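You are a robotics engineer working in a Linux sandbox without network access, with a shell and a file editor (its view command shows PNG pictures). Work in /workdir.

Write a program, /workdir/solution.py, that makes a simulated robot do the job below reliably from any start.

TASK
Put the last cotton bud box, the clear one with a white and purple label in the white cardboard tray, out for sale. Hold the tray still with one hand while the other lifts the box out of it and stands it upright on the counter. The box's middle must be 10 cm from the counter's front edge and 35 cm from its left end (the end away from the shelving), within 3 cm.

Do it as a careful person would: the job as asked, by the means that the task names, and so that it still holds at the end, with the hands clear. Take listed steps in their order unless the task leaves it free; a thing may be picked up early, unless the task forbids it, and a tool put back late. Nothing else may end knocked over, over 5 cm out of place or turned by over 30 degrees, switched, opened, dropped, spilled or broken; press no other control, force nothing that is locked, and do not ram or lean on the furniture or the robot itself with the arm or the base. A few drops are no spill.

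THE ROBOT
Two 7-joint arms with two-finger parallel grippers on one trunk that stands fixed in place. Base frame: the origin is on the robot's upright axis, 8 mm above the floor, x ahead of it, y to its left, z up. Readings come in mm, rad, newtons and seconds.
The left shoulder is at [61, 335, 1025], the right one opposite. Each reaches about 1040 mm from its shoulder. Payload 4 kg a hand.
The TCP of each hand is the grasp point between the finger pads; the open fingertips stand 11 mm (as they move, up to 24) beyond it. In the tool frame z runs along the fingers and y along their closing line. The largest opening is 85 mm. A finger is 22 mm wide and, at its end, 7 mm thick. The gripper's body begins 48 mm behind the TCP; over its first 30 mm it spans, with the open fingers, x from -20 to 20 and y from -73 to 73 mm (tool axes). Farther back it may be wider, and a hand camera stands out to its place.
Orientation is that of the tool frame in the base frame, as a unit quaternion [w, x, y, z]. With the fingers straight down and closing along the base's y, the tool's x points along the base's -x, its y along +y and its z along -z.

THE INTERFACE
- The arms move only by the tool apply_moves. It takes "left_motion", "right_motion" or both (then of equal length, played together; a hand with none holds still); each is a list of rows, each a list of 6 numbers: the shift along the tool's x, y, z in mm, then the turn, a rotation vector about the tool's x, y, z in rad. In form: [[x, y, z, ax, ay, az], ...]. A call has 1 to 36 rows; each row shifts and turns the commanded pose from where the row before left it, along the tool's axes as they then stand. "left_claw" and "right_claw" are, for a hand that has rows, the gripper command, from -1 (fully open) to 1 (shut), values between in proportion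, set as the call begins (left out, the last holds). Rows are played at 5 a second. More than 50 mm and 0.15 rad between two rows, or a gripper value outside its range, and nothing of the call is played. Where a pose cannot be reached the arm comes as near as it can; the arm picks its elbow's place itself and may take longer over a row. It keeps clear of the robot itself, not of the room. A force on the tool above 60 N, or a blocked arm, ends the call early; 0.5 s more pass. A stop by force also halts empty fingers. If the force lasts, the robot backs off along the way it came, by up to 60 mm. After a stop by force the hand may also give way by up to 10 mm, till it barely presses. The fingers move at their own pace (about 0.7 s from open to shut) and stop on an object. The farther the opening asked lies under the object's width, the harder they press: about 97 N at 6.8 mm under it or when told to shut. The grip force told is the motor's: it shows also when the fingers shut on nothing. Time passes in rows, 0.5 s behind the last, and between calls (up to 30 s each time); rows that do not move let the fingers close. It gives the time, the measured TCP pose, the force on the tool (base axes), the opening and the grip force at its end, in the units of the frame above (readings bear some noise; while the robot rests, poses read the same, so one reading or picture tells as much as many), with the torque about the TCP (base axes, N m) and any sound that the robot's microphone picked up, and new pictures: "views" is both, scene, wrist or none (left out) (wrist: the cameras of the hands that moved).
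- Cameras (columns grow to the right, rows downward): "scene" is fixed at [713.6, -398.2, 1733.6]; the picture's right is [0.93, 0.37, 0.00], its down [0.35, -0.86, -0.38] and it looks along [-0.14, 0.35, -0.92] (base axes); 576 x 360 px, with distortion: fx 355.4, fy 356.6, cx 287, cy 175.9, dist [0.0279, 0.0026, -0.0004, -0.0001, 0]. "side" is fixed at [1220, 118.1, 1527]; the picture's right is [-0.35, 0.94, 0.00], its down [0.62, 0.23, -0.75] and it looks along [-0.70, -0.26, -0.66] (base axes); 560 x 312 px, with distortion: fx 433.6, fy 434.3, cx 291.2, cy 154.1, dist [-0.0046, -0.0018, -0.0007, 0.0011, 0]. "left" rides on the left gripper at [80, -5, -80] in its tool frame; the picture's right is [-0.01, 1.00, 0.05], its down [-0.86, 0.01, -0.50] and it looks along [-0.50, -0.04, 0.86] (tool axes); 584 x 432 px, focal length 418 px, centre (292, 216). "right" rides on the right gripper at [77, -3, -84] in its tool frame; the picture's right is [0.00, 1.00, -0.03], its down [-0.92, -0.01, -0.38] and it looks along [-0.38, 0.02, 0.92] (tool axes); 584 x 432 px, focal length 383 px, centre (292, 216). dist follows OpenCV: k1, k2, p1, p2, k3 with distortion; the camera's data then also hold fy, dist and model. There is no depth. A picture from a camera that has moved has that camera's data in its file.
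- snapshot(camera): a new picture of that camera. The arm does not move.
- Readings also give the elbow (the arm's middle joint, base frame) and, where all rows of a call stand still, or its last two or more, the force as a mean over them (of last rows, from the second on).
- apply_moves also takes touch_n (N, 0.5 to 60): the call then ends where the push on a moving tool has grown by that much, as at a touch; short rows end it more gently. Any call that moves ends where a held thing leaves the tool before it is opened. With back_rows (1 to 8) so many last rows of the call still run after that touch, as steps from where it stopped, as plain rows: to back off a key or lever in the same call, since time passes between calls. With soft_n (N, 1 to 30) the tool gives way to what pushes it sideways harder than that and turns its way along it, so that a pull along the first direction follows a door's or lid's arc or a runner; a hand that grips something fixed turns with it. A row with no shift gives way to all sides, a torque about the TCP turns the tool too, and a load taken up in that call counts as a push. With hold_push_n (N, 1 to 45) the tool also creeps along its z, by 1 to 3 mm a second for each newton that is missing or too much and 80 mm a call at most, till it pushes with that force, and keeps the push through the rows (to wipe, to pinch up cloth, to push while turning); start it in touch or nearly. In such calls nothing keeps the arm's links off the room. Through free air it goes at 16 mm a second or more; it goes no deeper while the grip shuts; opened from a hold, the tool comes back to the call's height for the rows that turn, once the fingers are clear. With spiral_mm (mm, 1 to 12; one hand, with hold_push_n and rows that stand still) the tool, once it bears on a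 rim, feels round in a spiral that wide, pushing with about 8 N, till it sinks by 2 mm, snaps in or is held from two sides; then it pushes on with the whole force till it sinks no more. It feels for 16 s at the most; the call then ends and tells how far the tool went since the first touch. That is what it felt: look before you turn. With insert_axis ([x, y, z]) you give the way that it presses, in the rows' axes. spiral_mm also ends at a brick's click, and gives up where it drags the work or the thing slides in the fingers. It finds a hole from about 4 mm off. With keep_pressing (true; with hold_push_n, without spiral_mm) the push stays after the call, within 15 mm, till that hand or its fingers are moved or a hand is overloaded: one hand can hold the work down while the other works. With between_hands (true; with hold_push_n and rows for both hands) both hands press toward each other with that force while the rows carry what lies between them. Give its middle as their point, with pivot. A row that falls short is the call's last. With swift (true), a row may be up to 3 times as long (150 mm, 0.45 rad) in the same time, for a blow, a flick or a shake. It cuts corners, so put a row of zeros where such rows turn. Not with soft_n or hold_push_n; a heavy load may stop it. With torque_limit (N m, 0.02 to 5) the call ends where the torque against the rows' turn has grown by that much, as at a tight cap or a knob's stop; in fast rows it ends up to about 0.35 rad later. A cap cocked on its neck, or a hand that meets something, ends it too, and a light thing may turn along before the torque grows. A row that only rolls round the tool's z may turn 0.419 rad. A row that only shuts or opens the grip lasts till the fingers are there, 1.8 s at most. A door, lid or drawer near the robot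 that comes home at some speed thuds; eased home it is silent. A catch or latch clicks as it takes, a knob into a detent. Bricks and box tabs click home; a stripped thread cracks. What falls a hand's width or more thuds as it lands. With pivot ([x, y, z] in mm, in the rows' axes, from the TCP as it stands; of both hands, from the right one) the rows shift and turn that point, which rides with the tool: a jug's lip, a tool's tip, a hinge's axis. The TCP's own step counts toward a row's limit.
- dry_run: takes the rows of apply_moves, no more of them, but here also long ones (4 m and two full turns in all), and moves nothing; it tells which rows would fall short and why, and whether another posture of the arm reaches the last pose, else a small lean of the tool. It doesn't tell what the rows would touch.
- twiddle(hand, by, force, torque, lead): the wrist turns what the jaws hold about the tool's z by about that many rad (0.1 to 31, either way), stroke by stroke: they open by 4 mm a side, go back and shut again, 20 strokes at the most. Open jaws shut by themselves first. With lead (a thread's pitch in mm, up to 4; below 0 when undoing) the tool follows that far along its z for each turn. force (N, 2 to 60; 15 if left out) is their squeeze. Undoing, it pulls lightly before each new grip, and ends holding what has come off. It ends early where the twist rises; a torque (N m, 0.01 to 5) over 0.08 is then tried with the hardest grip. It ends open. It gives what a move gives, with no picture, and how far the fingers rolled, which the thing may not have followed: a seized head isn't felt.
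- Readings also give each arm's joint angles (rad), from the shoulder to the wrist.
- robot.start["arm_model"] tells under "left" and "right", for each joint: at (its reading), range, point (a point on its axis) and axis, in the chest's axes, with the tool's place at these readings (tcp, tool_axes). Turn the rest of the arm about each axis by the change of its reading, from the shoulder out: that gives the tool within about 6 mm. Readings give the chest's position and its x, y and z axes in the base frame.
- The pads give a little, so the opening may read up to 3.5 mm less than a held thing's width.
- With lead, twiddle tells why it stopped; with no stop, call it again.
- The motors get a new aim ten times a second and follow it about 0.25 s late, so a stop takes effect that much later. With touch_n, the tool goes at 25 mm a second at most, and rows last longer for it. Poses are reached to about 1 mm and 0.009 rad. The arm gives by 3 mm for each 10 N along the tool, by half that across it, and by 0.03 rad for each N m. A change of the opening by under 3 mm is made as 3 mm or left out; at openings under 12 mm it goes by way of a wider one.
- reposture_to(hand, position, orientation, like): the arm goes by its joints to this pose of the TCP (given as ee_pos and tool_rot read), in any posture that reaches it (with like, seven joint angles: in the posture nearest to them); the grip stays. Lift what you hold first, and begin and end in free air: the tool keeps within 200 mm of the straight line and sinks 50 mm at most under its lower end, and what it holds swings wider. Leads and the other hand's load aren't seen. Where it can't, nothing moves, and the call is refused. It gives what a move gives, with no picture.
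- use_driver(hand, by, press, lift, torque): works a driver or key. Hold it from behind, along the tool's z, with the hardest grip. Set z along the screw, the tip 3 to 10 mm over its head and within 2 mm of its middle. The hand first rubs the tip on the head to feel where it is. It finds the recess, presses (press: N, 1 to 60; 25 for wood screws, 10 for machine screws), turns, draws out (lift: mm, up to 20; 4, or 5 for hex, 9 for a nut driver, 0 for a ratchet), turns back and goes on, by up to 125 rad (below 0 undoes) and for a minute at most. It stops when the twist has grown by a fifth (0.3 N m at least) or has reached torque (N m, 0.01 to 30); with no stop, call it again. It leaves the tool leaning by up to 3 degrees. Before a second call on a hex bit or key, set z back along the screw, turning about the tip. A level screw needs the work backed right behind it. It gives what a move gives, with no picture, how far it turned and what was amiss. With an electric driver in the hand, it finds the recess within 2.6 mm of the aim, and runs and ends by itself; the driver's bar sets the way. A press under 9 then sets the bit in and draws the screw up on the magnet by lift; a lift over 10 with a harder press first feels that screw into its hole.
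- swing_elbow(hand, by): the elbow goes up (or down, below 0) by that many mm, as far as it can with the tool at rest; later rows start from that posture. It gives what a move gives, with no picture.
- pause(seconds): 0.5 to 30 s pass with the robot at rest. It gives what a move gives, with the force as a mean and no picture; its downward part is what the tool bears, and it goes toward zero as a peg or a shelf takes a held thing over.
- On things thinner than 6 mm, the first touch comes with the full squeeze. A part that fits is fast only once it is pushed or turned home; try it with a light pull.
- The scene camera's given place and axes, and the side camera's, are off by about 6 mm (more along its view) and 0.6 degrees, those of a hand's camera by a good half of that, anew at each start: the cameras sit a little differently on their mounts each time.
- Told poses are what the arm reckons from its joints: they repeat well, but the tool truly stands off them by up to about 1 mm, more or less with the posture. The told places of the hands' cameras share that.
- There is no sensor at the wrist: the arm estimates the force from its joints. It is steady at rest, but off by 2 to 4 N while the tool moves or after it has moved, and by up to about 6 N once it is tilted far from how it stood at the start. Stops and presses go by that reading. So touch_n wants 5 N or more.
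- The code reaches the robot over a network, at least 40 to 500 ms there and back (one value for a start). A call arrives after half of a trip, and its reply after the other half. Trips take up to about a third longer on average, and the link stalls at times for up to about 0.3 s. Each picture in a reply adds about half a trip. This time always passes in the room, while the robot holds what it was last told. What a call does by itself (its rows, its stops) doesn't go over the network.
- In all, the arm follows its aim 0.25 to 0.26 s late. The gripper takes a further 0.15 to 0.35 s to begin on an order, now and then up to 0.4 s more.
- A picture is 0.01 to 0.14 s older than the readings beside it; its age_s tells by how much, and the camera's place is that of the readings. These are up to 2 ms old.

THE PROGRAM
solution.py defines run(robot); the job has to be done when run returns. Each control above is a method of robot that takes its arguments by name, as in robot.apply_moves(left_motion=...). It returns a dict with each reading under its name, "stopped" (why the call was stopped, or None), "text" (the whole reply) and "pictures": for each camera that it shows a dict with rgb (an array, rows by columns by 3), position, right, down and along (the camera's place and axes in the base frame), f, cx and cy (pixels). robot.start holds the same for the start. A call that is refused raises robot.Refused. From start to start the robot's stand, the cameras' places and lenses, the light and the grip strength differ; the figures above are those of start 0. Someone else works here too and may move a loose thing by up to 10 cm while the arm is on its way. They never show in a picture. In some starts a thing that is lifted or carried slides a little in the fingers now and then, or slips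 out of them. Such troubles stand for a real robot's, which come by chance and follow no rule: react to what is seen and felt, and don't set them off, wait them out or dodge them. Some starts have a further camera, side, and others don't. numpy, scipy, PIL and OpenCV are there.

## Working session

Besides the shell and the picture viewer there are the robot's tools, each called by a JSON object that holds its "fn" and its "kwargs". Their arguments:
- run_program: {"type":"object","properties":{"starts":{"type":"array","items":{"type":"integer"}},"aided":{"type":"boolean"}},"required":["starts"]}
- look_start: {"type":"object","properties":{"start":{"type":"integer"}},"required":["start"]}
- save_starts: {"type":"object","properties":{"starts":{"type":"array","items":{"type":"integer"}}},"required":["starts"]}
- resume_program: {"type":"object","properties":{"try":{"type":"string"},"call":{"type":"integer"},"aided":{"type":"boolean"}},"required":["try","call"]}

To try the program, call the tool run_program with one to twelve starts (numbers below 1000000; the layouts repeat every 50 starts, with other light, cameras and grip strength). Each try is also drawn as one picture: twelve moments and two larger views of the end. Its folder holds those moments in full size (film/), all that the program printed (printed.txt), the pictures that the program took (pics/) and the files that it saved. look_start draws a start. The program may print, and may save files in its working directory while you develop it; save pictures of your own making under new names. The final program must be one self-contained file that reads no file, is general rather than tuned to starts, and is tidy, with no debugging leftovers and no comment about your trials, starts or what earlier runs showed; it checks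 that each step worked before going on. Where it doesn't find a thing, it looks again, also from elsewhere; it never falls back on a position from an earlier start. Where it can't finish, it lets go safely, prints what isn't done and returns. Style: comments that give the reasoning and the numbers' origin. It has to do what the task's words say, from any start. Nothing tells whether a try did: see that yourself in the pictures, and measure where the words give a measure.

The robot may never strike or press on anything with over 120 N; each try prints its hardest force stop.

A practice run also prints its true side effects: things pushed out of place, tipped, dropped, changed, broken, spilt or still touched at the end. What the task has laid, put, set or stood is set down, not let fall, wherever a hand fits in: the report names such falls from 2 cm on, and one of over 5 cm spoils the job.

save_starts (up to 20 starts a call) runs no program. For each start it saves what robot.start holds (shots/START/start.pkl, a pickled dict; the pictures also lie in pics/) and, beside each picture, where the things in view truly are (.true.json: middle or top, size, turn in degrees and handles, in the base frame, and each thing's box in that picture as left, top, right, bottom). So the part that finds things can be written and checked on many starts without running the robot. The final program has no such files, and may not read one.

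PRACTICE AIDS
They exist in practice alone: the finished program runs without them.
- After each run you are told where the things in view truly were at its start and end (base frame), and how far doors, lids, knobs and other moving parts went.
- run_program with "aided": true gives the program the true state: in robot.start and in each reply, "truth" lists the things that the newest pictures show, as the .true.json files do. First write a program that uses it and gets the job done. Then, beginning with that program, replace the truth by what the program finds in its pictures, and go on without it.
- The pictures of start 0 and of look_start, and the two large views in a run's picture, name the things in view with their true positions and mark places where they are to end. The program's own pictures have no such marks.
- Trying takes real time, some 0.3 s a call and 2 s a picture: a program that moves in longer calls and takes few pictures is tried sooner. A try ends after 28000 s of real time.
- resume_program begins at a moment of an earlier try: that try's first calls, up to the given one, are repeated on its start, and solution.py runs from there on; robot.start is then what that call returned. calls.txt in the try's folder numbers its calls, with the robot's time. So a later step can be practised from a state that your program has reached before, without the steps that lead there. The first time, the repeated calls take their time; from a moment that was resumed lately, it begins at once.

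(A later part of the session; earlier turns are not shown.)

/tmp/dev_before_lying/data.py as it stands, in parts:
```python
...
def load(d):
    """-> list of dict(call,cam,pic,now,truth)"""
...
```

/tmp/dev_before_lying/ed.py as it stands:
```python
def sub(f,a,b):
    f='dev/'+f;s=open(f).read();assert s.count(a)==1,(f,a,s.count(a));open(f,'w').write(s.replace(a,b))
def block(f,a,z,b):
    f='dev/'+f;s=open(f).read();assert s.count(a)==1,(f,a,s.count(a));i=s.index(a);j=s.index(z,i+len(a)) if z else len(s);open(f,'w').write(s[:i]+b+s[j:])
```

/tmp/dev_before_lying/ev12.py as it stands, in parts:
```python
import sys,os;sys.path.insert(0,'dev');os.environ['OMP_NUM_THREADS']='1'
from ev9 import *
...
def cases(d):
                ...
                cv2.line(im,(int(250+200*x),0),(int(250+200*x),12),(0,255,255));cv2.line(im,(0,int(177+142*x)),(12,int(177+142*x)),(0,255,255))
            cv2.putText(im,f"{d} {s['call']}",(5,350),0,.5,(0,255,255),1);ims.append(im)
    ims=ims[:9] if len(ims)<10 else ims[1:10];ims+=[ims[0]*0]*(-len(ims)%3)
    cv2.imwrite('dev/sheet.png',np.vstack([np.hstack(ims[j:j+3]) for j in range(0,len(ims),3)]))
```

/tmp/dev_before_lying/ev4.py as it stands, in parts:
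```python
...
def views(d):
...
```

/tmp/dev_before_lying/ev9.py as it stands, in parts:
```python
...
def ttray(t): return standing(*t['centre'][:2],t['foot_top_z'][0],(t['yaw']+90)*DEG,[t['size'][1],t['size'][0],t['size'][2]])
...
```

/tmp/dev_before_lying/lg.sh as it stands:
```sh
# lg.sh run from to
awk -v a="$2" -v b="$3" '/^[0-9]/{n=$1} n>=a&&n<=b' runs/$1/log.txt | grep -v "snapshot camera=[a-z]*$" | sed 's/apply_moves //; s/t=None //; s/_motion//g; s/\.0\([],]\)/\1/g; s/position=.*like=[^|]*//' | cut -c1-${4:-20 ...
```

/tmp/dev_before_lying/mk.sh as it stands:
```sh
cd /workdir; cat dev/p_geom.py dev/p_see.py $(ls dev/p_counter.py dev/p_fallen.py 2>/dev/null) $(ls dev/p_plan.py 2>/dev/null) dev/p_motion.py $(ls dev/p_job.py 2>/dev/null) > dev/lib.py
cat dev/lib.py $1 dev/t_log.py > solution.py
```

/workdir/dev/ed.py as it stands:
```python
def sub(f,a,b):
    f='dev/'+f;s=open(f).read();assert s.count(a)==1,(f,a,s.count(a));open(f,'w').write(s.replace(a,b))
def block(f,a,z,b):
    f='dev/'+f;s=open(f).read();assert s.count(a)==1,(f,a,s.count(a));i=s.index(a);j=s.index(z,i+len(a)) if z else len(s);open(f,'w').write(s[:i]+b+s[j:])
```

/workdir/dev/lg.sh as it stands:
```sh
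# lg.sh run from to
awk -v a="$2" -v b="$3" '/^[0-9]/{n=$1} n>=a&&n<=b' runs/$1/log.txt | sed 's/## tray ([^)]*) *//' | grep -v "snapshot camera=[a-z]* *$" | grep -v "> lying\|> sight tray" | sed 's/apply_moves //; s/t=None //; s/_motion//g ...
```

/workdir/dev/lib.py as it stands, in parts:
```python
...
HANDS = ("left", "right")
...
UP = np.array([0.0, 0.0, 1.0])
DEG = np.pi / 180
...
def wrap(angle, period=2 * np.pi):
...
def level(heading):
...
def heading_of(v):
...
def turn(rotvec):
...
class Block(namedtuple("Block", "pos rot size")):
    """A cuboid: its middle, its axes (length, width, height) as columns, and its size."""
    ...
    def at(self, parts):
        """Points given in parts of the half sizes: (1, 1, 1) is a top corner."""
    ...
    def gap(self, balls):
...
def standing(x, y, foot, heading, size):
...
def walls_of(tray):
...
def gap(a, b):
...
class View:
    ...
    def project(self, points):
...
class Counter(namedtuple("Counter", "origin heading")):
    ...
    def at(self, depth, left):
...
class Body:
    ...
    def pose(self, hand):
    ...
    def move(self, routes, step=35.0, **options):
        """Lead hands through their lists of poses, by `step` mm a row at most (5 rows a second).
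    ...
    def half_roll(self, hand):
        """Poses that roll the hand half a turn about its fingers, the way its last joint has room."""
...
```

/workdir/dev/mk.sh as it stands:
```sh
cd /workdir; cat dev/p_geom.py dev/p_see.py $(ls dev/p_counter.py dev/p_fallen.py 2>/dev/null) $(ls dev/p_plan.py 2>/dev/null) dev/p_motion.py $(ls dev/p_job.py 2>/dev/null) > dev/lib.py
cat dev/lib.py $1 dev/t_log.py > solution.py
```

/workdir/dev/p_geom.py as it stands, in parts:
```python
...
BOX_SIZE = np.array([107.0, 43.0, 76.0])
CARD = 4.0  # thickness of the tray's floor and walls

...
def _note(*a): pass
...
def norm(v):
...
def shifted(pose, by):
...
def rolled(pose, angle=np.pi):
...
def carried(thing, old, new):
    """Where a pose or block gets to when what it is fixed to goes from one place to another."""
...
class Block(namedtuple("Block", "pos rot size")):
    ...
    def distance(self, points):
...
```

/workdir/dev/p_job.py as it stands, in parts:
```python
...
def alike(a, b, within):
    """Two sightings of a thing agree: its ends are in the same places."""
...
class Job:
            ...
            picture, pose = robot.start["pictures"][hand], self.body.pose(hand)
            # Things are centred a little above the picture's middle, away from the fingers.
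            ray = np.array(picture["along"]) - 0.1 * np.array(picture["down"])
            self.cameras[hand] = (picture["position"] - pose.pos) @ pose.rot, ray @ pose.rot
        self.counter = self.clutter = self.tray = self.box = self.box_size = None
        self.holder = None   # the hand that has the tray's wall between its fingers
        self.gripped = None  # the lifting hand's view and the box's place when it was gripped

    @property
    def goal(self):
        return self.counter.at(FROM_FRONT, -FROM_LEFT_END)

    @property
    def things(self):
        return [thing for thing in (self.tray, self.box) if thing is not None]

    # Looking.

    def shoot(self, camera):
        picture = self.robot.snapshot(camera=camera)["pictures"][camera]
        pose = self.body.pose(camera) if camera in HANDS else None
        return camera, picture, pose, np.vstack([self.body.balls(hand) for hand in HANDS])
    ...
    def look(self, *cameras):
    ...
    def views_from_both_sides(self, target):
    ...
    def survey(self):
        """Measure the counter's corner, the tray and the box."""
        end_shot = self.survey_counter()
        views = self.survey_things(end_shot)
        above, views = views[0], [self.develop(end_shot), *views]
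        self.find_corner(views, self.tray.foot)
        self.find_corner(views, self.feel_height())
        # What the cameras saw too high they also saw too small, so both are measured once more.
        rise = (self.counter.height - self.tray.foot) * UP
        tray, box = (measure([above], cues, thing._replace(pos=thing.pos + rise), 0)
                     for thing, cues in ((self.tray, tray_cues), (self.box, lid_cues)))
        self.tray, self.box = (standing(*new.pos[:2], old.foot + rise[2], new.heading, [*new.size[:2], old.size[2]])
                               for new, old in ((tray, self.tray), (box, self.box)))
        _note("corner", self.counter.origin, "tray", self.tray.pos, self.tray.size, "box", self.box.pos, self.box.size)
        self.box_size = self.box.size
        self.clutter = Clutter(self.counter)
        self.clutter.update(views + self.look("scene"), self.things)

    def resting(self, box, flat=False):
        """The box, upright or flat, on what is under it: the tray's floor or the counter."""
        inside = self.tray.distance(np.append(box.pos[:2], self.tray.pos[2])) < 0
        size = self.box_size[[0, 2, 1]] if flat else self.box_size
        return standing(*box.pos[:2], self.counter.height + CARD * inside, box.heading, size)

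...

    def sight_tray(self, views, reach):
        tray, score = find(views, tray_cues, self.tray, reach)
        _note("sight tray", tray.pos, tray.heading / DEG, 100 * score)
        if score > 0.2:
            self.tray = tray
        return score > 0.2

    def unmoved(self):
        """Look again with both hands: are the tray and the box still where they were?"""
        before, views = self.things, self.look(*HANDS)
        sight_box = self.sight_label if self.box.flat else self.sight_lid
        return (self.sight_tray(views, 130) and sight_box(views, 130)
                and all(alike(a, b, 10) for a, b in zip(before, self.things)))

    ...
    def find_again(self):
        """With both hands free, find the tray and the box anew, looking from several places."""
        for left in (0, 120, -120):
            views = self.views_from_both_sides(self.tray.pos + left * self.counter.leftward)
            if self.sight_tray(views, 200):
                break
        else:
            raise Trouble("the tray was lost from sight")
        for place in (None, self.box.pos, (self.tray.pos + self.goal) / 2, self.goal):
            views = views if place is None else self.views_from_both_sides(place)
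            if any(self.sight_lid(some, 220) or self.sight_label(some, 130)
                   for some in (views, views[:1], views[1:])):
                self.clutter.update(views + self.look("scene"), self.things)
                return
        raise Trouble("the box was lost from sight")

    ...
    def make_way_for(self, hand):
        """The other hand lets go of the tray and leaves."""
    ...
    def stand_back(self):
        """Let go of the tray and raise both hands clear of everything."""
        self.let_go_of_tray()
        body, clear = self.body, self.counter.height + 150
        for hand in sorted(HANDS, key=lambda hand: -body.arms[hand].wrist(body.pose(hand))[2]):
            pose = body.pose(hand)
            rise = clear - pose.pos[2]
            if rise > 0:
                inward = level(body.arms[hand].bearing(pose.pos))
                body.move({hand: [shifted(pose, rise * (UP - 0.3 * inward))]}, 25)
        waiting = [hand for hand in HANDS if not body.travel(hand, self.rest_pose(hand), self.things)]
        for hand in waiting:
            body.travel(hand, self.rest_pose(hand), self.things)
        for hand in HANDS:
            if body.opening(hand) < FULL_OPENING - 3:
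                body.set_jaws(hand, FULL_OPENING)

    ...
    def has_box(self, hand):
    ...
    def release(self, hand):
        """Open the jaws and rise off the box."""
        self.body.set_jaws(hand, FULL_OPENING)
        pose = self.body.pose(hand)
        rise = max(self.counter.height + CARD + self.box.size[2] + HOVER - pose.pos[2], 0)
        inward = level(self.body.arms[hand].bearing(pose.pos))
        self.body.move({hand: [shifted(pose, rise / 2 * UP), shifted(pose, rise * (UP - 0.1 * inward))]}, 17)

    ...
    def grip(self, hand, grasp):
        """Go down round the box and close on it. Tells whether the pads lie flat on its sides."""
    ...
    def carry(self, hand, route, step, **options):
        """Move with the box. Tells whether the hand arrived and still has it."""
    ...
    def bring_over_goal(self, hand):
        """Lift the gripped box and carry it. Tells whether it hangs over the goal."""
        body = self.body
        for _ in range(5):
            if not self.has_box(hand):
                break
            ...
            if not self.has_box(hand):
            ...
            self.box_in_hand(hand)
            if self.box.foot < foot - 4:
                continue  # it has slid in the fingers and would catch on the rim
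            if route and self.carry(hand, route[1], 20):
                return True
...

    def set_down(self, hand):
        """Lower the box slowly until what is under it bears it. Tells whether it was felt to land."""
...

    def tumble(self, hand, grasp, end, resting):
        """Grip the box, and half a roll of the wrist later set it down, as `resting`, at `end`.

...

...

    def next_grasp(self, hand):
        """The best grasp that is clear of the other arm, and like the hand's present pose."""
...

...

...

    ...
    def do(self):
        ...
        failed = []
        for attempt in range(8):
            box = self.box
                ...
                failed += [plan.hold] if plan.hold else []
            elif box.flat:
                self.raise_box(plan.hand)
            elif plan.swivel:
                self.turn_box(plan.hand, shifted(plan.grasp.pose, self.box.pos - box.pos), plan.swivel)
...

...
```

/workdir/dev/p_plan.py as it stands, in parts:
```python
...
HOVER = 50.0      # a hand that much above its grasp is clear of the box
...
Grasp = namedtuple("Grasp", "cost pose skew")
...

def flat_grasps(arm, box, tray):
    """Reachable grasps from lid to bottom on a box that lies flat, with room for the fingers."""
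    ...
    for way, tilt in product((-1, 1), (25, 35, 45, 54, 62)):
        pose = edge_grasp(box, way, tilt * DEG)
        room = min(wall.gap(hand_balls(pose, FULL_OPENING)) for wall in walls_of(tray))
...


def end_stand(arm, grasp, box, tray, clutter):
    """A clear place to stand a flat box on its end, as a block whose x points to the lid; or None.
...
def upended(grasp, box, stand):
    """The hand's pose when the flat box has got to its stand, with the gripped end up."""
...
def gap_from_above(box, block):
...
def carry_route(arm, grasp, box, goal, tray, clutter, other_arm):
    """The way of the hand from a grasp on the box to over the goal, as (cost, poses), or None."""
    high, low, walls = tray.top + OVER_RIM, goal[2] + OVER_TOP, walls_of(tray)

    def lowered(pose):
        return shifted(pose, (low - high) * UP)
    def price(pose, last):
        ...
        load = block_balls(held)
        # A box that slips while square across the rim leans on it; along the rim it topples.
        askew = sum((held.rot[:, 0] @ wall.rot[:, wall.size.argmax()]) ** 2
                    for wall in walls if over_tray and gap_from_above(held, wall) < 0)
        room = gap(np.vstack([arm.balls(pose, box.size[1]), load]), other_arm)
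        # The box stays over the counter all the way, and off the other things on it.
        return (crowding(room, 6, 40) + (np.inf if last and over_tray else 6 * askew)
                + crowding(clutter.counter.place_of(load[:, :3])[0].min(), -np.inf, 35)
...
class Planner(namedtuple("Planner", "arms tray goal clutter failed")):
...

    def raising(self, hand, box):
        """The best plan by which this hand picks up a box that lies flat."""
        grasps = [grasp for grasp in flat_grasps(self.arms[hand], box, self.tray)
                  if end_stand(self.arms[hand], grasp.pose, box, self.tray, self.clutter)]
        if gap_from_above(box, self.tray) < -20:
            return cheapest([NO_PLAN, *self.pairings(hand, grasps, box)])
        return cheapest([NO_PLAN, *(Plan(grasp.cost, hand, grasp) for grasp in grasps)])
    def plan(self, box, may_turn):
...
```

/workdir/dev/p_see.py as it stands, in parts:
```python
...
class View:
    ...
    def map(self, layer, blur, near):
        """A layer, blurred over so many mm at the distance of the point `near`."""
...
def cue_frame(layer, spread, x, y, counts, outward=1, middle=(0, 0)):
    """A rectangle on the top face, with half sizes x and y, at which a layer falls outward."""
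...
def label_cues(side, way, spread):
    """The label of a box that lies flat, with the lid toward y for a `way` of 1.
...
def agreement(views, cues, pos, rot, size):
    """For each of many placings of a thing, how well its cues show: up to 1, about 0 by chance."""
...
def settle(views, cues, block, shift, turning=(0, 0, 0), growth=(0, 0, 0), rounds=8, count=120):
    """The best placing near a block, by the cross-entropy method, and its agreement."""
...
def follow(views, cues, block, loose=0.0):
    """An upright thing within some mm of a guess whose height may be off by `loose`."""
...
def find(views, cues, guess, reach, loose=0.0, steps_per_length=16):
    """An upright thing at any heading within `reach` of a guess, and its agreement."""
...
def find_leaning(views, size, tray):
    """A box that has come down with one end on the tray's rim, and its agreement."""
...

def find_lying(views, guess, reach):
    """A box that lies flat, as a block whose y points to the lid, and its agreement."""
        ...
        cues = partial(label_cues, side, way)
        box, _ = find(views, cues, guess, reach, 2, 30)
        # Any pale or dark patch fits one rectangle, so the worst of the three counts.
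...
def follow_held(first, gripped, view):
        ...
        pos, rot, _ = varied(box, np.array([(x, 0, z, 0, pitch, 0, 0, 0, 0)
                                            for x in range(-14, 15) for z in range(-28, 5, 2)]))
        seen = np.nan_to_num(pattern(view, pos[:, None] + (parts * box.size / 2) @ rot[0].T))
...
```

```bash
cd /workdir && grep "^8[89]\|^9[0-3]" runs/014_start15/log.txt | cut -c1-220; grep -B3 "## tray" runs/013_start35/log.txt | grep -v "snapshot camera=[a-z]*$" | cut -c1-200 | tail -22; sh dev/lg.sh 014_start8 81 84 300
```

```text
88 t=164.8 apply_moves left_motion=3 | l [743.2, 158.4, 928.1] F[-0.7, 0.3, -2.2] w85.1 g0.0
89 t=None snapshot camera=left
90 t=167.3 apply_moves right_motion=2 right_claw=0.34 | r [667.9, -181.4, 837.6] F[0.3, 2.5, -2.7] w28.2 g0.1
91 t=169.8 apply_moves right_motion=9 | r [631.2, -264.0, 868.4] F[-1.1, 4.2, -3.2] w28.2 g0.1
92 t=170.7 apply_moves left_motion=1 | l [736.9, 159.1, 947.8] F[1.4, -0.4, -0.3] w85.1 g0.1 ## tray ([816.0, -149.0, 816.0], -23.0, 0)
93 t=172.1 apply_moves right_motion=4 | r [607.7, -267.0, 947.6] F[1.6, 2.2, -2.6] w28.2 g0.0
   > sight box [ 677.3 -181.7  866.1] 69.7 0.0 1 57.3
   > grasp right 7.5 0.0 37.0
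29 t=67.2 apply_moves right_motion=11 touch_n=8 | r [677.8, -182.2, 898.5] F[0.0, 1.5, 1.5] w85.2 g0.1
30 t=69.6 apply_moves right_motion=2 right_claw=0.03 | r [677.8, -181.3, 898.7] F[0.6, -0.1, 1.4] w44.0 g15.9 ## tray ([677.0, -181.0, 843.0], -20.0, 0) ##  box ([678.0, -181.0, 868.0], -110.0, 0)
31 t=71.0 apply_moves right_motion=2 right_claw=0.13 | r [677.8, -181.3, 898.8] F[0.5, 0.1, 1.1] w44.0 g53.2 ## tray ([677.0, -182.0, 843.0], -20.0, 0)
33 t=72.8 apply_moves right_motion=5 | r [677.9, -181.8, 942.1] F[-0.6, 1.5, 0.0] w43.5 g52.9 ## tray ([676.0, -182.0, 843.0], -20.0, 0) ##  box ([679.0, -179.0, 889.0], -110.0, 9)
   > route 32.4
34 t=None snapshot camera=right ## tray ([677.0, -182.0, 843.0], -20.0, 0) ##  box ([679.0, -179.0, 888.0], -110.0, 9)
   > in hand [ 677.3 -182.2  887.1] 4.0 84.6688
35 t=75.3 apply_moves right_motion=3 | r [679.2, -178.2, 965.6] F[-1.6, 1.9, -0.2] w43.5 g53.5 ##  box ([679.0, -179.0, 912.0], -110.0, 5)
   > route 21.3
36 t=None snapshot camera=right ## tray ([677.0, -181.0, 843.0], -20.0, 0)
   > in hand [ 677.7 -180.7  910.9] 1.8 80.78307
37 t=82.3 apply_moves right_motion=26 | r [687.8, 134.5, 933.8] F[0.4, 1.6, -0.1] w43.5 g53.3 ## tray ([676.0, -182.0, 843.0], -20.0, 0) ##  box ([687.0, 135.0, 872.0], -112.0, 4)
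--
44 t=90.8 apply_moves right_motion=8 touch_n=6 | r [685.7, 130.9, 931.9] F[-0.3, 1.5, 2.3] w43.5 g52.8 !! stopped in row 4 (right hand): the force on the tool changed by as much as was asked; the comm
   > in hand [685.9 132.1 871.2] 3.6 64.7386
46 t=93.4 apply_moves right_motion=2 right_claw=-1.0 | r [685.8, 130.7, 931.4] F[-1.3, 0.3, 0.7] w85.2 g0.1 ## tray ([677.0, -182.0, 843.0], -20.0, 0) ##  box ([683.0, 127.0, 863.0], -112.0, 0)
47 t=94.5 apply_moves right_motion=2 | r [683.8, 129.7, 957.7] F[-1.9, 2.7, 1.2] w85.2 g0.1 ## tray ([676.0, -182.0, 843.0], -20.0, 0)
   > sight box [682.5 127.9 862.8] 67.6 0.0 1 48.5
49 t=96.8 apply_moves left_motion=2 left_claw=0.34 | l [681.0, -81.8, 866.1] F[-1.4, -1.6, -2.1] w28.1 g0.1
50 t=99.2 apply_moves left_motion=9 | l [596.9, -50.5, 895.7] F[0.4, -0.9, -2.1] w28.1 g0.0 ## tray ([696.0, -112.0, 843.0], -20.0, 0)
81 left=25 | l [688, 268, 919] w42 g44 ##  box ([709, 235, 896], -59, 1)
82 left=4 | l [689, 267, 883] w42 g44 ##  box ([709, 234, 859], -59, 0)
83 left=14 touch_n=6 | l [689, 267, 864] w42 g43 !! stopped in row 13 (left hand): TOUCH ##  box ([709, 234, 840], -60, 0)
84 left=2 left_claw=-1.0 | l [689, 267, 864] w85 g0.1 ##  box ([709, 234, 840], -59, 0)
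```

```bash
cd /workdir && awk '/^37 /,/^47 /' runs/013_start35/log.txt | sed 's/## tray ([^)]*) *//; s/the force on the tool changed by as much as was asked[^#]*/TOUCH /; s/apply_moves//' | cut -c1-220; python - <<'E'
import pickle
r=pickle.load(open('runs/013_start35/rec.pkl','rb'))
for i in (37,39,40,42,44,46): 
    q=r[i][2];print(i,q.get('left_ft_force'),q.get('left_ee_pos'),[(t['centre'],t['tilt'],t['foot_top_z']) for t in q['truth'] if t['name']=='cotton bud box'])
E
```

```text
37 t=82.3  right_motion=26 | r [687.8, 134.5, 933.8] F[0.4, 1.6, -0.1] w43.5 g53.3 ##  box ([687.0, 135.0, 872.0], -112.0, 4)
38 t=None snapshot camera=right ##  box ([686.0, 135.0, 871.0], -112.0, 4)
   > in hand [685.4 130.2 872.2] 4.0 64.54054
39 t=84.2  right_motion=2 | r [686.0, 130.6, 935.8] F[-1.3, 1.8, -0.7] w43.5 g52.5 ##  box ([687.0, 135.0, 874.0], -112.0, 8)
40 t=85.8  right_motion=9 touch_n=6 | r [686.1, 131.2, 932.4] F[-2.2, 1.7, 2.5] w43.5 g52.4 !! stopped in row 5 (right hand): TOUCH ##  box ([687.0, 135.0, 871.0], -112.0, 8)
41 t=None snapshot camera=right
   > in hand [685.7 130.6 871.4] 0.7 64.59878
42 t=88.3  right_motion=8 touch_n=6 | r [685.8, 131.4, 932.1] F[-2.4, 1.7, 1.2] w43.5 g52.9 !! stopped in row 5 (right hand): TOUCH ##  box ([686.0, 135.0, 871.0], -112.0, 7)
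43 t=None snapshot camera=right
   > in hand [685.3 130.7 871.2] 0.6 64.69763
44 t=90.8  right_motion=8 touch_n=6 | r [685.7, 130.9, 931.9] F[-0.3, 1.5, 2.3] w43.5 g52.8 !! stopped in row 4 (right hand): TOUCH ##  box ([686.0, 135.0, 870.0], -112.0, 7)
45 t=None snapshot camera=right
   > in hand [685.9 132.1 871.2] 3.6 64.7386
46 t=93.4  right_motion=2 right_claw=-1.0 | r [685.8, 130.7, 931.4] F[-1.3, 0.3, 0.7] w85.2 g0.1 ##  box ([683.0, 127.0, 863.0], -112.0, 0)
47 t=94.5  right_motion=2 | r [683.8, 129.7, 957.7] F[-1.9, 2.7, 1.2] w85.2 g0.1 
37 [-1.3, -1.5, -2.0] [681.0, -81.8, 866.1] [([687.0, 135.0, 872.0], 4, [829.0, 915.0])]
39 [-1.4, -1.5, -2.0] [681.0, -81.8, 866.1] [([687.0, 135.0, 874.0], 8, [828.0, 920.0])]
40 [-1.5, -1.5, -2.0] [681.0, -81.8, 866.1] [([687.0, 135.0, 871.0], 8, [825.0, 917.0])]
42 [-1.4, -1.5, -2.0] [681.0, -81.8, 866.1] [([686.0, 135.0, 871.0], 7, [825.0, 916.0])]
44 [-1.3, -1.5, -2.0] [681.0, -81.8, 866.1] [([686.0, 135.0, 870.0], 7, [825.0, 916.0])]
46 [-1.4, -1.5, -2.0] [681.0, -81.8, 866.1] [([683.0, 127.0, 863.0], 0, [825.0, 902.0])]
```

```bash
cd /workdir && cat > dev/ev16.py <<'E'
import sys,os;sys.path.insert(0,'dev');os.environ['OMP_NUM_THREADS']='1'
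from ev12 import *
ims=[]
for s,t in cases('014_start18'):
    if s['call']<136: continue
    B=Block(np.array(t['centre'],float),turn(t['yaw']*DEG*UP),np.array(t['size'],float)[[2,1,0]]);print(s['call'],t['centre'],t['yaw'])
    g=np.stack(np.meshgrid(np.linspace(-1.25,1.25,400),np.linspace(1.25,-1.25,226)),-1);P=B.at(np.dstack([g,np.ones(g.shape[:2])]))
    u,v=s['view'].project(P)
    if u.min()<0 or v.min()<0 or u.max()>584 or v.max()>432: continue
    I=s['pic']['rgb'][...,::-1].copy()
    im=cv2.remap(I,u.astype(np.float32),v.astype(np.float32),cv2.INTER_CUBIC)
    for x in np.arange(-1,1.01,.5):
        cv2.line(im,(int(200+160*x),0),(int(200+160*x),12),(0,255,255));cv2.line(im,(0,int(113+90*x)),(12,int(113+90*x)),(0,255,255))
    cv2.putText(im,f"{s['call']}",(5,220),0,.5,(0,255,255),1);ims.append(np.vstack([im,cv2.resize(I,(400,296))]))
cv2.imwrite('dev/sheet.png',np.hstack(ims[:4]))
E
python dev/ev16.py
```

```text
142 [680.0, 184.0, 858.0] 91.0
143 [680.0, 184.0, 858.0] 91.0
146 [680.0, 184.0, 858.0] 91.0
147 [680.0, 184.0, 858.0] 91.0
150 [680.0, 184.0, 858.0] 91.0
151 [680.0, 184.0, 858.0] 91.0
154 [680.0, 184.0, 858.0] 91.0
155 [680.0, 184.0, 858.0] 91.0
```

View /workdir/dev/sheet.png

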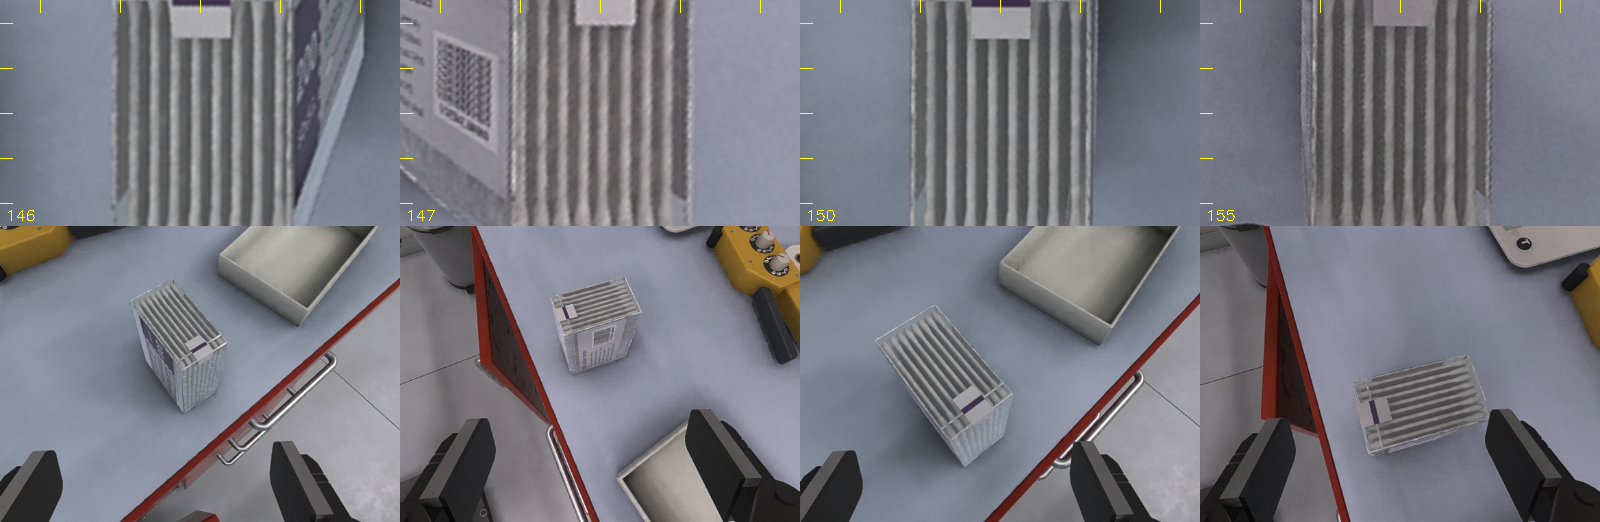

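```bash
cd /workdir && python - <<'E'
import sys;sys.path.insert(0,'dev')
from ed import *
block('p_see.py','def label_cues(','def agreement(','''# The rectangles that mark the box's other faces, with the lid toward +y on a label and
# toward +x on an end: layer, half sizes, cues per side, 1 for light or -1 for dark, middle.
FACES = {
    "front": [("grey", 0.265, 0.635, (6, 12), -1, (-0.715, 0.035)),  # purple block
              ("grey", 0.715, 0.635, (12, 6), 1, (0.265, 0.035)),    # rest of the label
              ("grey", 0.595, 0.115, (10, 2), -1, (0.275, 0.375))],  # brand name
    "back": [("grey", 0.985, 0.635, (16, 6), 1, (0, 0.035)),         # label
             ("grey", 0.285, 0.23, (12, 8), -1, (0.545, -0.03)),     # bar code
             ("grey", 0.515, 0.07, (10, 2), -1, (-0.335, 0.45))],    # heading
    "end": [("pale", 1, 1, (10, 6), 1, (0, 0)),                      # outline
            ("grey", 0.09, 0.33, (2, 6), 1, (0.575, 0)),             # end of the seal
            ("grey", 0.055, 0.33, (1, 6), -1, (0.72, 0))],           # the seal's stripe
}


def face_cues(face, way, spread):
    """One of those faces; a `way` of -1 turns it half round."""
    return [cue_frame(layer, spread, *frame, way * np.array(middle))
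            for layer, *frame, middle in FACES[face]]


''')
block('p_see.py','def find_lying(','        box, _ = find(','''def find_fallen(views, guess, reach):
    """A box that lies flat or stands on its end, as the guess does, and its agreement."""
    fits = []
    for face, way in product(("front", "back") if guess.flat else ("end",), (1, -1)):
        cues = partial(face_cues, face, way)
''')
E
sh dev/mk.sh; sed -i 's/find_lying/find_fallen/' dev/ev13.py; cat > dev/ev17.py <<'E'
import sys,os;sys.path.insert(0,'dev');os.environ['OMP_NUM_THREADS']='1'
from ev12 import *
def one(a):
    d,lo,hi=a;o=views('runs/'+d);out=[];N=[]
    lib._note=lambda *a:N.append(a)
    S=[s for s in o if s['cam'] in HANDS and lo<=s['call']<=hi and not s['held']]
    for i,s in enumerate(S):
        t=s['truth']['cotton bud box'];T=ttray(s['truth']['display tray']);B=standing(*t['centre'][:2],T.foot,(t['yaw']+90)*DEG,np.array(t['size'],float)[[2,1,0]])
        sets=[[s['view']]]
        if i+1<len(S) and S[i+1]['call']==s['call']+1: sets.append([s['view'],S[i+1]['view']])
        for V in sets:
            t0=time.time();b,sc=find_fallen(V,standing(*B.pos[:2]+30,T.foot,0,B.size),130);t1=time.time()-t0
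            out.append(f"{d} {s['call']} n{len(V)} z {t['centre'][2]-T.foot:.0f} err {b.pos-B.pos} dh {wrap(b.heading-B.heading)/DEG:.0f} {N[-1][1]} {np.array([100*settle(V,[c],b,(.3,.3,0),rounds=1)[1] for c in face_cues('end',1,1.5)])}")
    return '\n'.join(out)+f' {t1:.1f}s'
if __name__=='__main__':
    with Pool(2) as P:
        for l in P.map(one,[('014_start18',140,160),('014_start18',52,58),('014_start18',113,114),('014_start18',10,16)],1): print(l)
E
python dev/ev17.py | cut -c12-
```

```text
 142 n1 z 53 err [ 69.  -52.    3.6] dh 26 [0.  0.7] [ 1.8 37.2 53.1]
 142 n2 z 53 err [  9.5 -98.7   1.6] dh 112 [1.5 2.8] [ 2.8 13.9 42.3]
 143 n1 z 53 err [   7.2 -106.4    3.2] dh 2 [10.8 14.3] [14.8 47.1 59.6]
 146 n1 z 53 err [0.  1.2 1.3] dh -0 [46.  46.5] [46.4 76.5 79.5]
 146 n2 z 53 err [-1.8  0.6  0.8] dh -1 [40.6 40.8] [40.8 71.5 71.1]
 147 n1 z 53 err [-2.1  0.2  0.3] dh -1 [42.5 42.6] [42.6 78.1 79.6]
 150 n1 z 53 err [0.5 0.7 1.9] dh -0 [49.6 42.4] [49.6 78.8 79.7]
 150 n2 z 53 err [-1.5  0.2  1.1] dh -0 [33.2 33.1] [33.2 72.7 72.4]
 151 n1 z 53 err [-1.9 -0.6  0.5] dh -0 [31.7 31.3] [31.7 76.9 79.7]
 154 n1 z 53 err [-0.   3.   1.2] dh 0 [24.7 24.7] [24.6 73.3 79.8]
 154 n2 z 53 err [-1.5 -0.2  1.7] dh -1 [30.2 30.3] [30.5 63.9 69. ]
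 155 n1 z 53 err [-1.7 -0.3  0.7] dh -1 [51.4 51.2] [51.4 76.4 79.5] 3.5s
 53 n1 z 21 err [ -73.7 -102.5    0.1] dh 68 [ 0.  -0.6] [24.6  0.   0. ]
 53 n2 z 21 err [-14.1 -93.  -10.7] dh 169 [1.3 0.7] [ 1.3 45.9 41.3]
 54 n1 z 21 err [ -13.5 -106.9   -1.3] dh 169 [3.4 0.7] [ 3.4 56.4 49.5]
 57 n1 z 21 err [-100.9  -93.8   -2. ] dh 12 [5.9 3.6] [ 5.9 53.4 75.1]
 57 n2 z 21 err [152.5  15.    2.8] dh 78 [16.  13.2] [41.6 16.  19.4]
 58 n1 z 21 err [-97.6 103.5   2.6] dh 81 [22.5 20.4] [38.3 22.5 72.1] 3.6s
 113 n1 z 21 err [ -74.7 -104.8    0.4] dh -94 [0.1 0.6] [ 0.6 47.4 72.4]
 113 n2 z 21 err [-61.4 -83.9   0.1] dh -74 [ 4.6 -0.8] [ 4.6 29.  33.5]
 114 n1 z 21 err [-23.6 -72.8   0.9] dh -176 [ 0.  17.8] [17.6 28.6 56. ] 3.2s
 10 n1 z 42 err [ 8.1 41.   0. ] dh 89 [21.  15.7] [35.9 21.  60.5]
 13 n1 z 42 err [-10.2  -5.6   3.3] dh 1 [30.3 30. ] [30.3 50.8 56.8]
 13 n2 z 42 err [-18.8  -8.    2.3] dh -0 [16.9  8.5] [16.9 39.3 38.3]
 14 n1 z 42 err [-82.8  30.6   2.6] dh 177 [18.  19.7] [19.7 35.2 70.7] 3.4s
```

```bash
cd /workdir && python - <<'E'
import sys;sys.path.insert(0,'dev')
from ed import *
sub('p_see.py','''[("pale", 1, 1, (10, 6), 1, (0, 0)),                      # outline''','''[("grey", 0.95, 0.91, (10, 6), -1, (0, 0)),               # inside of the edges''')
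E
sh dev/mk.sh; python dev/ev17.py | cut -c12- | sed 's/err//'
```

```text
 142 n1 z 53  [ 29.3 -93.7   4.1] dh 88 [0.  5.8] [20.3  5.9 57.2]
 142 n2 z 53  [  8.1 -99.4   1.7] dh 121 [ 9.6 12.2] [15.  12.3 48.9]
 143 n1 z 53  [  7.7 -98.   -1.9] dh 0 [22.3 21.8] [22.3 46.1 60.6]
 146 n1 z 53  [ 3.6 -3.  -6.4] dh -1 [18.9 47.4] [47.7 76.2 79.7]
 146 n2 z 53  [-2.1 -0.2  2.4] dh -1 [38.9 38.7] [38.9 70.8 74. ]
 147 n1 z 53  [-2.1  0.9  0.6] dh -1 [55.9 55.6] [55.9 78.2 79.6]
 150 n1 z 53  [  5.1  -3.6 -14.1] dh -1 [ 0.  40.7] [40.6 76.7 79.3]
 150 n2 z 53  [-1.7 -2.8  2.7] dh -1 [29.1 31. ] [31.2 66.1 68.1]
 151 n1 z 53  [-1.9 -1.2  1.2] dh -1 [46.6 46.4] [46.6 77.2 79.7]
 154 n1 z 53  [ 4.8 -4.8 -6.3] dh -0 [31.4 50.6] [51.  73.3 79.8]
 154 n2 z 53  [-1.4  3.3  1.5] dh -0 [16.8 29.3] [28.9 53.3 68.5]
 155 n1 z 53  [-1.8  3.4 -6.7] dh 0 [42.2 24. ] [42.2 73.1 79.4] 3.8s
 53 n1 z 21  [ -1.1 -49.9  -1.1] dh -100 [ 0.  10.7] [10.7 39.9 38.4]
 53 n2 z 21  [-17.6 -83.5  -6.9] dh -160 [ 0.  10.7] [10.6 36.8 28.8]
 54 n1 z 21  [ -14.  -100.8   -2.6] dh 174 [10.7 16.7] [16.7 53.5 49.6]
 57 n1 z 21  [105.6 141.6  -1.2] dh 178 [ 0. 29.] [29.8 50.4 70.3]
 57 n2 z 21  [162.8  18.1  -1.3] dh 124 [21.  20.3] [26.8 21.  54.7]
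 58 n1 z 21  [-96.1 157.2   3.7] dh -105 [14.3 24.3] [24.1 52.1 72.9] 3.7s
 113 n1 z 21  [  38.5 -102.3   -1.8] dh -78 [10.   5.3] [10.  52.  48.4]
 113 n2 z 21  [  37.1 -102.3    1. ] dh -78 [12.2  5.1] [12.2 43.5 40.5]
 114 n1 z 21  [-21.2 -50.1   0.6] dh -175 [ 0. 13.] [12.5 38.  39.9] 3.4s
 10 n1 z 42  [-83.4  30.9  -7.2] dh -5 [28.5 24.7] [28.5 48.4 68.6]
 13 n1 z 42  [-20.2  82.5   8. ] dh 90 [28.4 17.1] [28.4 30.2 60.1]
 13 n2 z 42  [-13.4  30.2 -14.6] dh -174 [ 9.7 11. ] [11.  40.  56.6]
 14 n1 z 42  [-13.5   7.    3.8] dh 93 [35.8 21.6] [35.8 58.6 48.7] 3.7s
```

```bash
cd /workdir && python - <<'E'
import sys;sys.path.insert(0,'dev')
from ed import *
sub('p_see.py','''[("grey", 0.95, 0.91, (10, 6), -1, (0, 0)),               # inside of the edges''','''[("pale", 1, 1, (10, 6), 1, (0, 0)),                      # outline''')
sub('p_see.py','guess, reach, 2, 30)','guess, reach, 1.5, 30)')
sub('p_geom.py','''    @property
    def top(self):''','''    @property
    def on_end(self):
        return self.size[2] > self.size[0]

    @property
    def top(self):''')
sub('p_geom.py','''CARD = 4.0''','''# The order of the box's three sizes in each way that it can rest.
UPRIGHT, FLAT, ON_END = [0, 1, 2], [0, 2, 1], [2, 1, 0]
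CARD = 4.0''')
block('p_job.py','    def resting(self','    def sight_tray(self','''    def resting(self, box, order=UPRIGHT):
        """The box on what is under it: the tray's floor or the counter."""
        inside = self.tray.distance(np.append(box.pos[:2], self.tray.pos[2])) < 0
        return standing(*box.pos[:2], self.counter.height + CARD * inside, box.heading,
                        self.box_size[order])

    def accept(self, views, box, score):
        """Take a sighting as the box's place if it is sure enough, and tell whether it was."""
        _note("sight box", box.pos, box.size[2], box.heading / DEG, box.lean / DEG, len(views), 100 * score)
        # A single view has to be surer when it shows the box where it was not expected.
        found = score > (0.28 if len(views) > 1 or alike(box, self.box, 8) else 0.4)
        if found:
            self.box = box
        return found

    def sight_lid(self, views, reach):
        """Update the box's place if the views show it upright or leaning on the tray's rim."""
        box, _ = find(views, lid_cues, self.resting(self.box), reach)
        box, score = follow(views, lid_cues, self.resting(box), 1.5)
        if self.gripped:
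            leaning, its_score = find_leaning(views, box.size, self.tray)
            # The rim's height and the box's length allow no lean under 17 degrees.
            if leaning.lean > 17 * DEG and its_score > score + 0.04:
                box, score = leaning, its_score
        return self.accept(views, box, score)

    def sight_fallen(self, views, reach, orders=(FLAT, ON_END)):
        """Update the box's place if the views show it lying flat or standing on its end."""
        return any(self.accept(views, *find_fallen(views, self.resting(self.box, order), reach))
                   for order in orders)

''')
sub('p_job.py','sight_box = self.sight_label if','sight_box = self.sight_fallen if')
block('p_job.py','''        for place in (None, self.box.pos''','''                self.clutter.update''','''        for place in (self.box.pos, self.tray.pos, (self.tray.pos + self.goal) / 2, self.goal):
            if norm((place - looked_at)[:2]) > 60:
                looked_at, views = place, self.views_from_both_sides(place)
            self.box = self.box._replace(pos=place)
            if any(self.sight_lid(some, 170) or self.sight_fallen(some, 130)
                   for some in (views, views[:1], views[1:])):
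''')
sub('p_job.py','''            views = self.views_from_both_sides(self.tray.pos + left * self.counter.leftward)
''','''            looked_at = self.tray.pos + left * self.counter.leftward
            views = self.views_from_both_sides(looked_at)
''')
block('p_job.py','    def tumble(self','    def next_grasp(self','''    def tumble(self, hand, grasp, end):
        """Grip the box and, half a roll of the wrist later, set it down with the hand at `end`.

        With the fingers slanting at 45 degrees, that roll swaps level and upright."""
        if not self.grip(hand, Grasp(0, grasp, 0.0)):
            return
        self.gripped = *self.look(hand), self.box
        # No corner swings farther below the TCP than the box is long.
        height = self.counter.height + self.box_size[0] + 10
        going = self.carry(hand, [shifted(grasp, (height - grasp.pos[2]) * UP)], 10)
        if self.holder:
            self.make_way_for(hand)
        if (going and self.carry(hand, [rolled(shifted(end, (height - end.pos[2]) * UP))], 20)
                and self.carry(hand, self.body.half_roll(hand), 20)):
            self.carry(hand, [shifted(end, 20 * UP)], 5, touch_n=6)
        if self.has_box(hand):
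            self.set_down(hand)
        self.release(hand)

    def raise_box(self, hand, grasp):
        """Take a fallen box a step nearer to upright.

        The jaws cannot span its length, so from lying flat it has to go by way of its end."""
        body, planned = self.body, self.box
        if not (self.sight_fallen(self.look(hand), 15) and alike(planned, self.box, 12)):
            return
        grasp = carried(grasp, planned, self.box)
        if self.box.flat:
            stand = end_stand(body.arms[hand], grasp, self.box, self.tray, self.clutter)
            if stand:
                self.tumble(hand, grasp, upended(grasp, self.box, stand))
        # The camera swings under the hand as it rolls; 75 mm up, it clears the box.
        elif body.move({hand: [shifted(grasp, 75 * UP)]}) and body.move({hand: body.half_roll(hand)}):
            self.tumble(hand, rolled(grasp), shifted(grasp, (self.box_size[2] - self.box_size[0]) * UP))

''')
sub('p_job.py','''            elif box.flat:
                self.raise_box(plan.hand)
''','''            elif box.flat or box.on_end:
                self.raise_box(plan.hand, carried(plan.grasp.pose, box, self.box))
''')
sub('p_job.py','''        waiting = [hand''','''            if body.pose(hand).rot[2, 0] < -0.2:  # the camera is on the under side
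                body.move({hand: body.half_roll(hand)})
        waiting = [hand''')
sub('p_job.py','self.counter.height + 150','self.counter.height + 170')
block('p_plan.py','    def raising(self','        if gap_from_above(box, self.tray) < -20','''    def raising(self, hand, box):
        """The best plan by which this hand picks up a box that lies flat or stands on its end."""
        arm = self.arms[hand]
        grasps = [grasp for grasp in fallen_grasps(arm, box, self.tray)
                  if box.on_end or end_stand(arm, grasp.pose, box, self.tray, self.clutter)]
''')
sub('p_plan.py','        if box.flat:\n','        if box.flat or box.on_end:\n')
block('p_plan.py','def flat_grasps(','        pose = edge_grasp','''def fallen_grasps(arm, box, tray):
    """Reachable edge grasps with room for the fingers: at either end of a flat box, at the
    lid's side of one that stands on its end."""
    grasps = []
    for way, tilt in product((-1, 1), (25, 35, 45, 54, 62)) if box.flat else [(1, 45)]:
''')
E
grep -n "def stand_back" -A22 dev/p_job.py
```

```text
298:    def stand_back(self):
299-        """Let go of the tray and raise both hands clear of everything."""
300-        self.let_go_of_tray()
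301-        body, clear = self.body, self.counter.height + 170
302-        for hand in sorted(HANDS, key=lambda hand: -body.arms[hand].wrist(body.pose(hand))[2]):
303-            pose = body.pose(hand)
304-            rise = clear - pose.pos[2]
305-            if rise > 0:
306-                inward = level(body.arms[hand].bearing(pose.pos))
307-                body.move({hand: [shifted(pose, rise * (UP - 0.3 * inward))]}, 25)
308-            if body.pose(hand).rot[2, 0] < -0.2:  # the camera is on the under side
309-                body.move({hand: body.half_roll(hand)})
310-        waiting = [hand for hand in HANDS if not body.travel(hand, self.rest_pose(hand), self.things)]
311-        for hand in waiting:
312-            body.travel(hand, self.rest_pose(hand), self.things)
313-        for hand in HANDS:
314-            if body.opening(hand) < FULL_OPENING - 3:
315-                body.set_jaws(hand, FULL_OPENING)
316-
317-    # Moving the box.
318-
319-    def has_box(self, hand):
320-        return self.body.squeeze(hand) > 8 and abs(self.body.opening(hand) - self.box.size[1]) < 4
```

```bash
cd /workdir && python - <<'E'
import sys;sys.path.insert(0,'dev')
from ed import *
sub('p_job.py','''        rise = max(self.counter.height + CARD + self.box.size[2] + HOVER - pose.pos[2], 0)
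''','''        top = self.counter.height + CARD + self.box.top - self.box.foot
        rise = max(top + HOVER - pose.pos[2], 0)
''')
sub('p_job.py','for attempt in range(8):','for attempt in range(14):')
block('p_plan.py','''        # A box that slips while square''','''        room = gap(''','''        # A box that slips topples most easily when it moves broadside or lands along the rim.
        askew = (held.rot[:, 1] @ course) ** 2 + sum(
            (held.rot[:, 0] @ wall.rot[:, wall.size.argmax()]) ** 2
            for wall in walls if over_tray and gap_from_above(held, wall) < 0)
''')
sub('p_plan.py','else 6 * askew)','else 4 * askew)')
sub('p_plan.py','''OVER_TOP, walls_of(tray)
''','''OVER_TOP, walls_of(tray)
    course = level(heading_of(goal - box.pos))
''')
sub('p_see.py','range(-28, 5, 2)','range(-36, 5, 2)')
sub('p_job.py','''            if self.box.foot < foot - 4:
                continue  # it has slid in the fingers and would catch on the rim
''','''            # A box that has slid is raised again, or it would catch on the rim. Once half
            # of the pads' 25 mm hold is gone, it is better set down and gripped anew.
            if self.box.foot < foot - 13:
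                break
            if self.box.foot < foot - 4:
                continue
''')
E
sh dev/mk.sh dev/x_tip.py; python -c "import solution"; python dev/ev7.py 0 2 3 14 15 20 28
```

```text
0 [ 784. -210.  810.] -20 right 97 swivel 40 skew 0 g(-10, 13) h(-20, 35) 18s
2 [ 733. -238.  837.] -14 right 82 swivel 30 skew 0 g(-7, 8) h(-14, 45) 27s
3 [ 688. -163.  824.] -21 left 72 swivel 0 skew 18 g(-93, 45) h(69, 45) 24s
14 [ 744. -241.  814.] -20 right 94 swivel 40 skew 0 g(-13, 8) h(-20, 35) 27s
15 [ 751. -150.  816.] -24 right 84 swivel 30 skew 0 g(0, 8) h(-24, 35) 18s
20 [ 752. -197.  840.] -16 right 81 swivel 30 skew 0 g(-4, 8) h(-16, 45) 16s
28 [ 703. -209.  802.] -19 left 80 swivel 0 skew 18 g(-91, 52) h(71, 45) 16s
```

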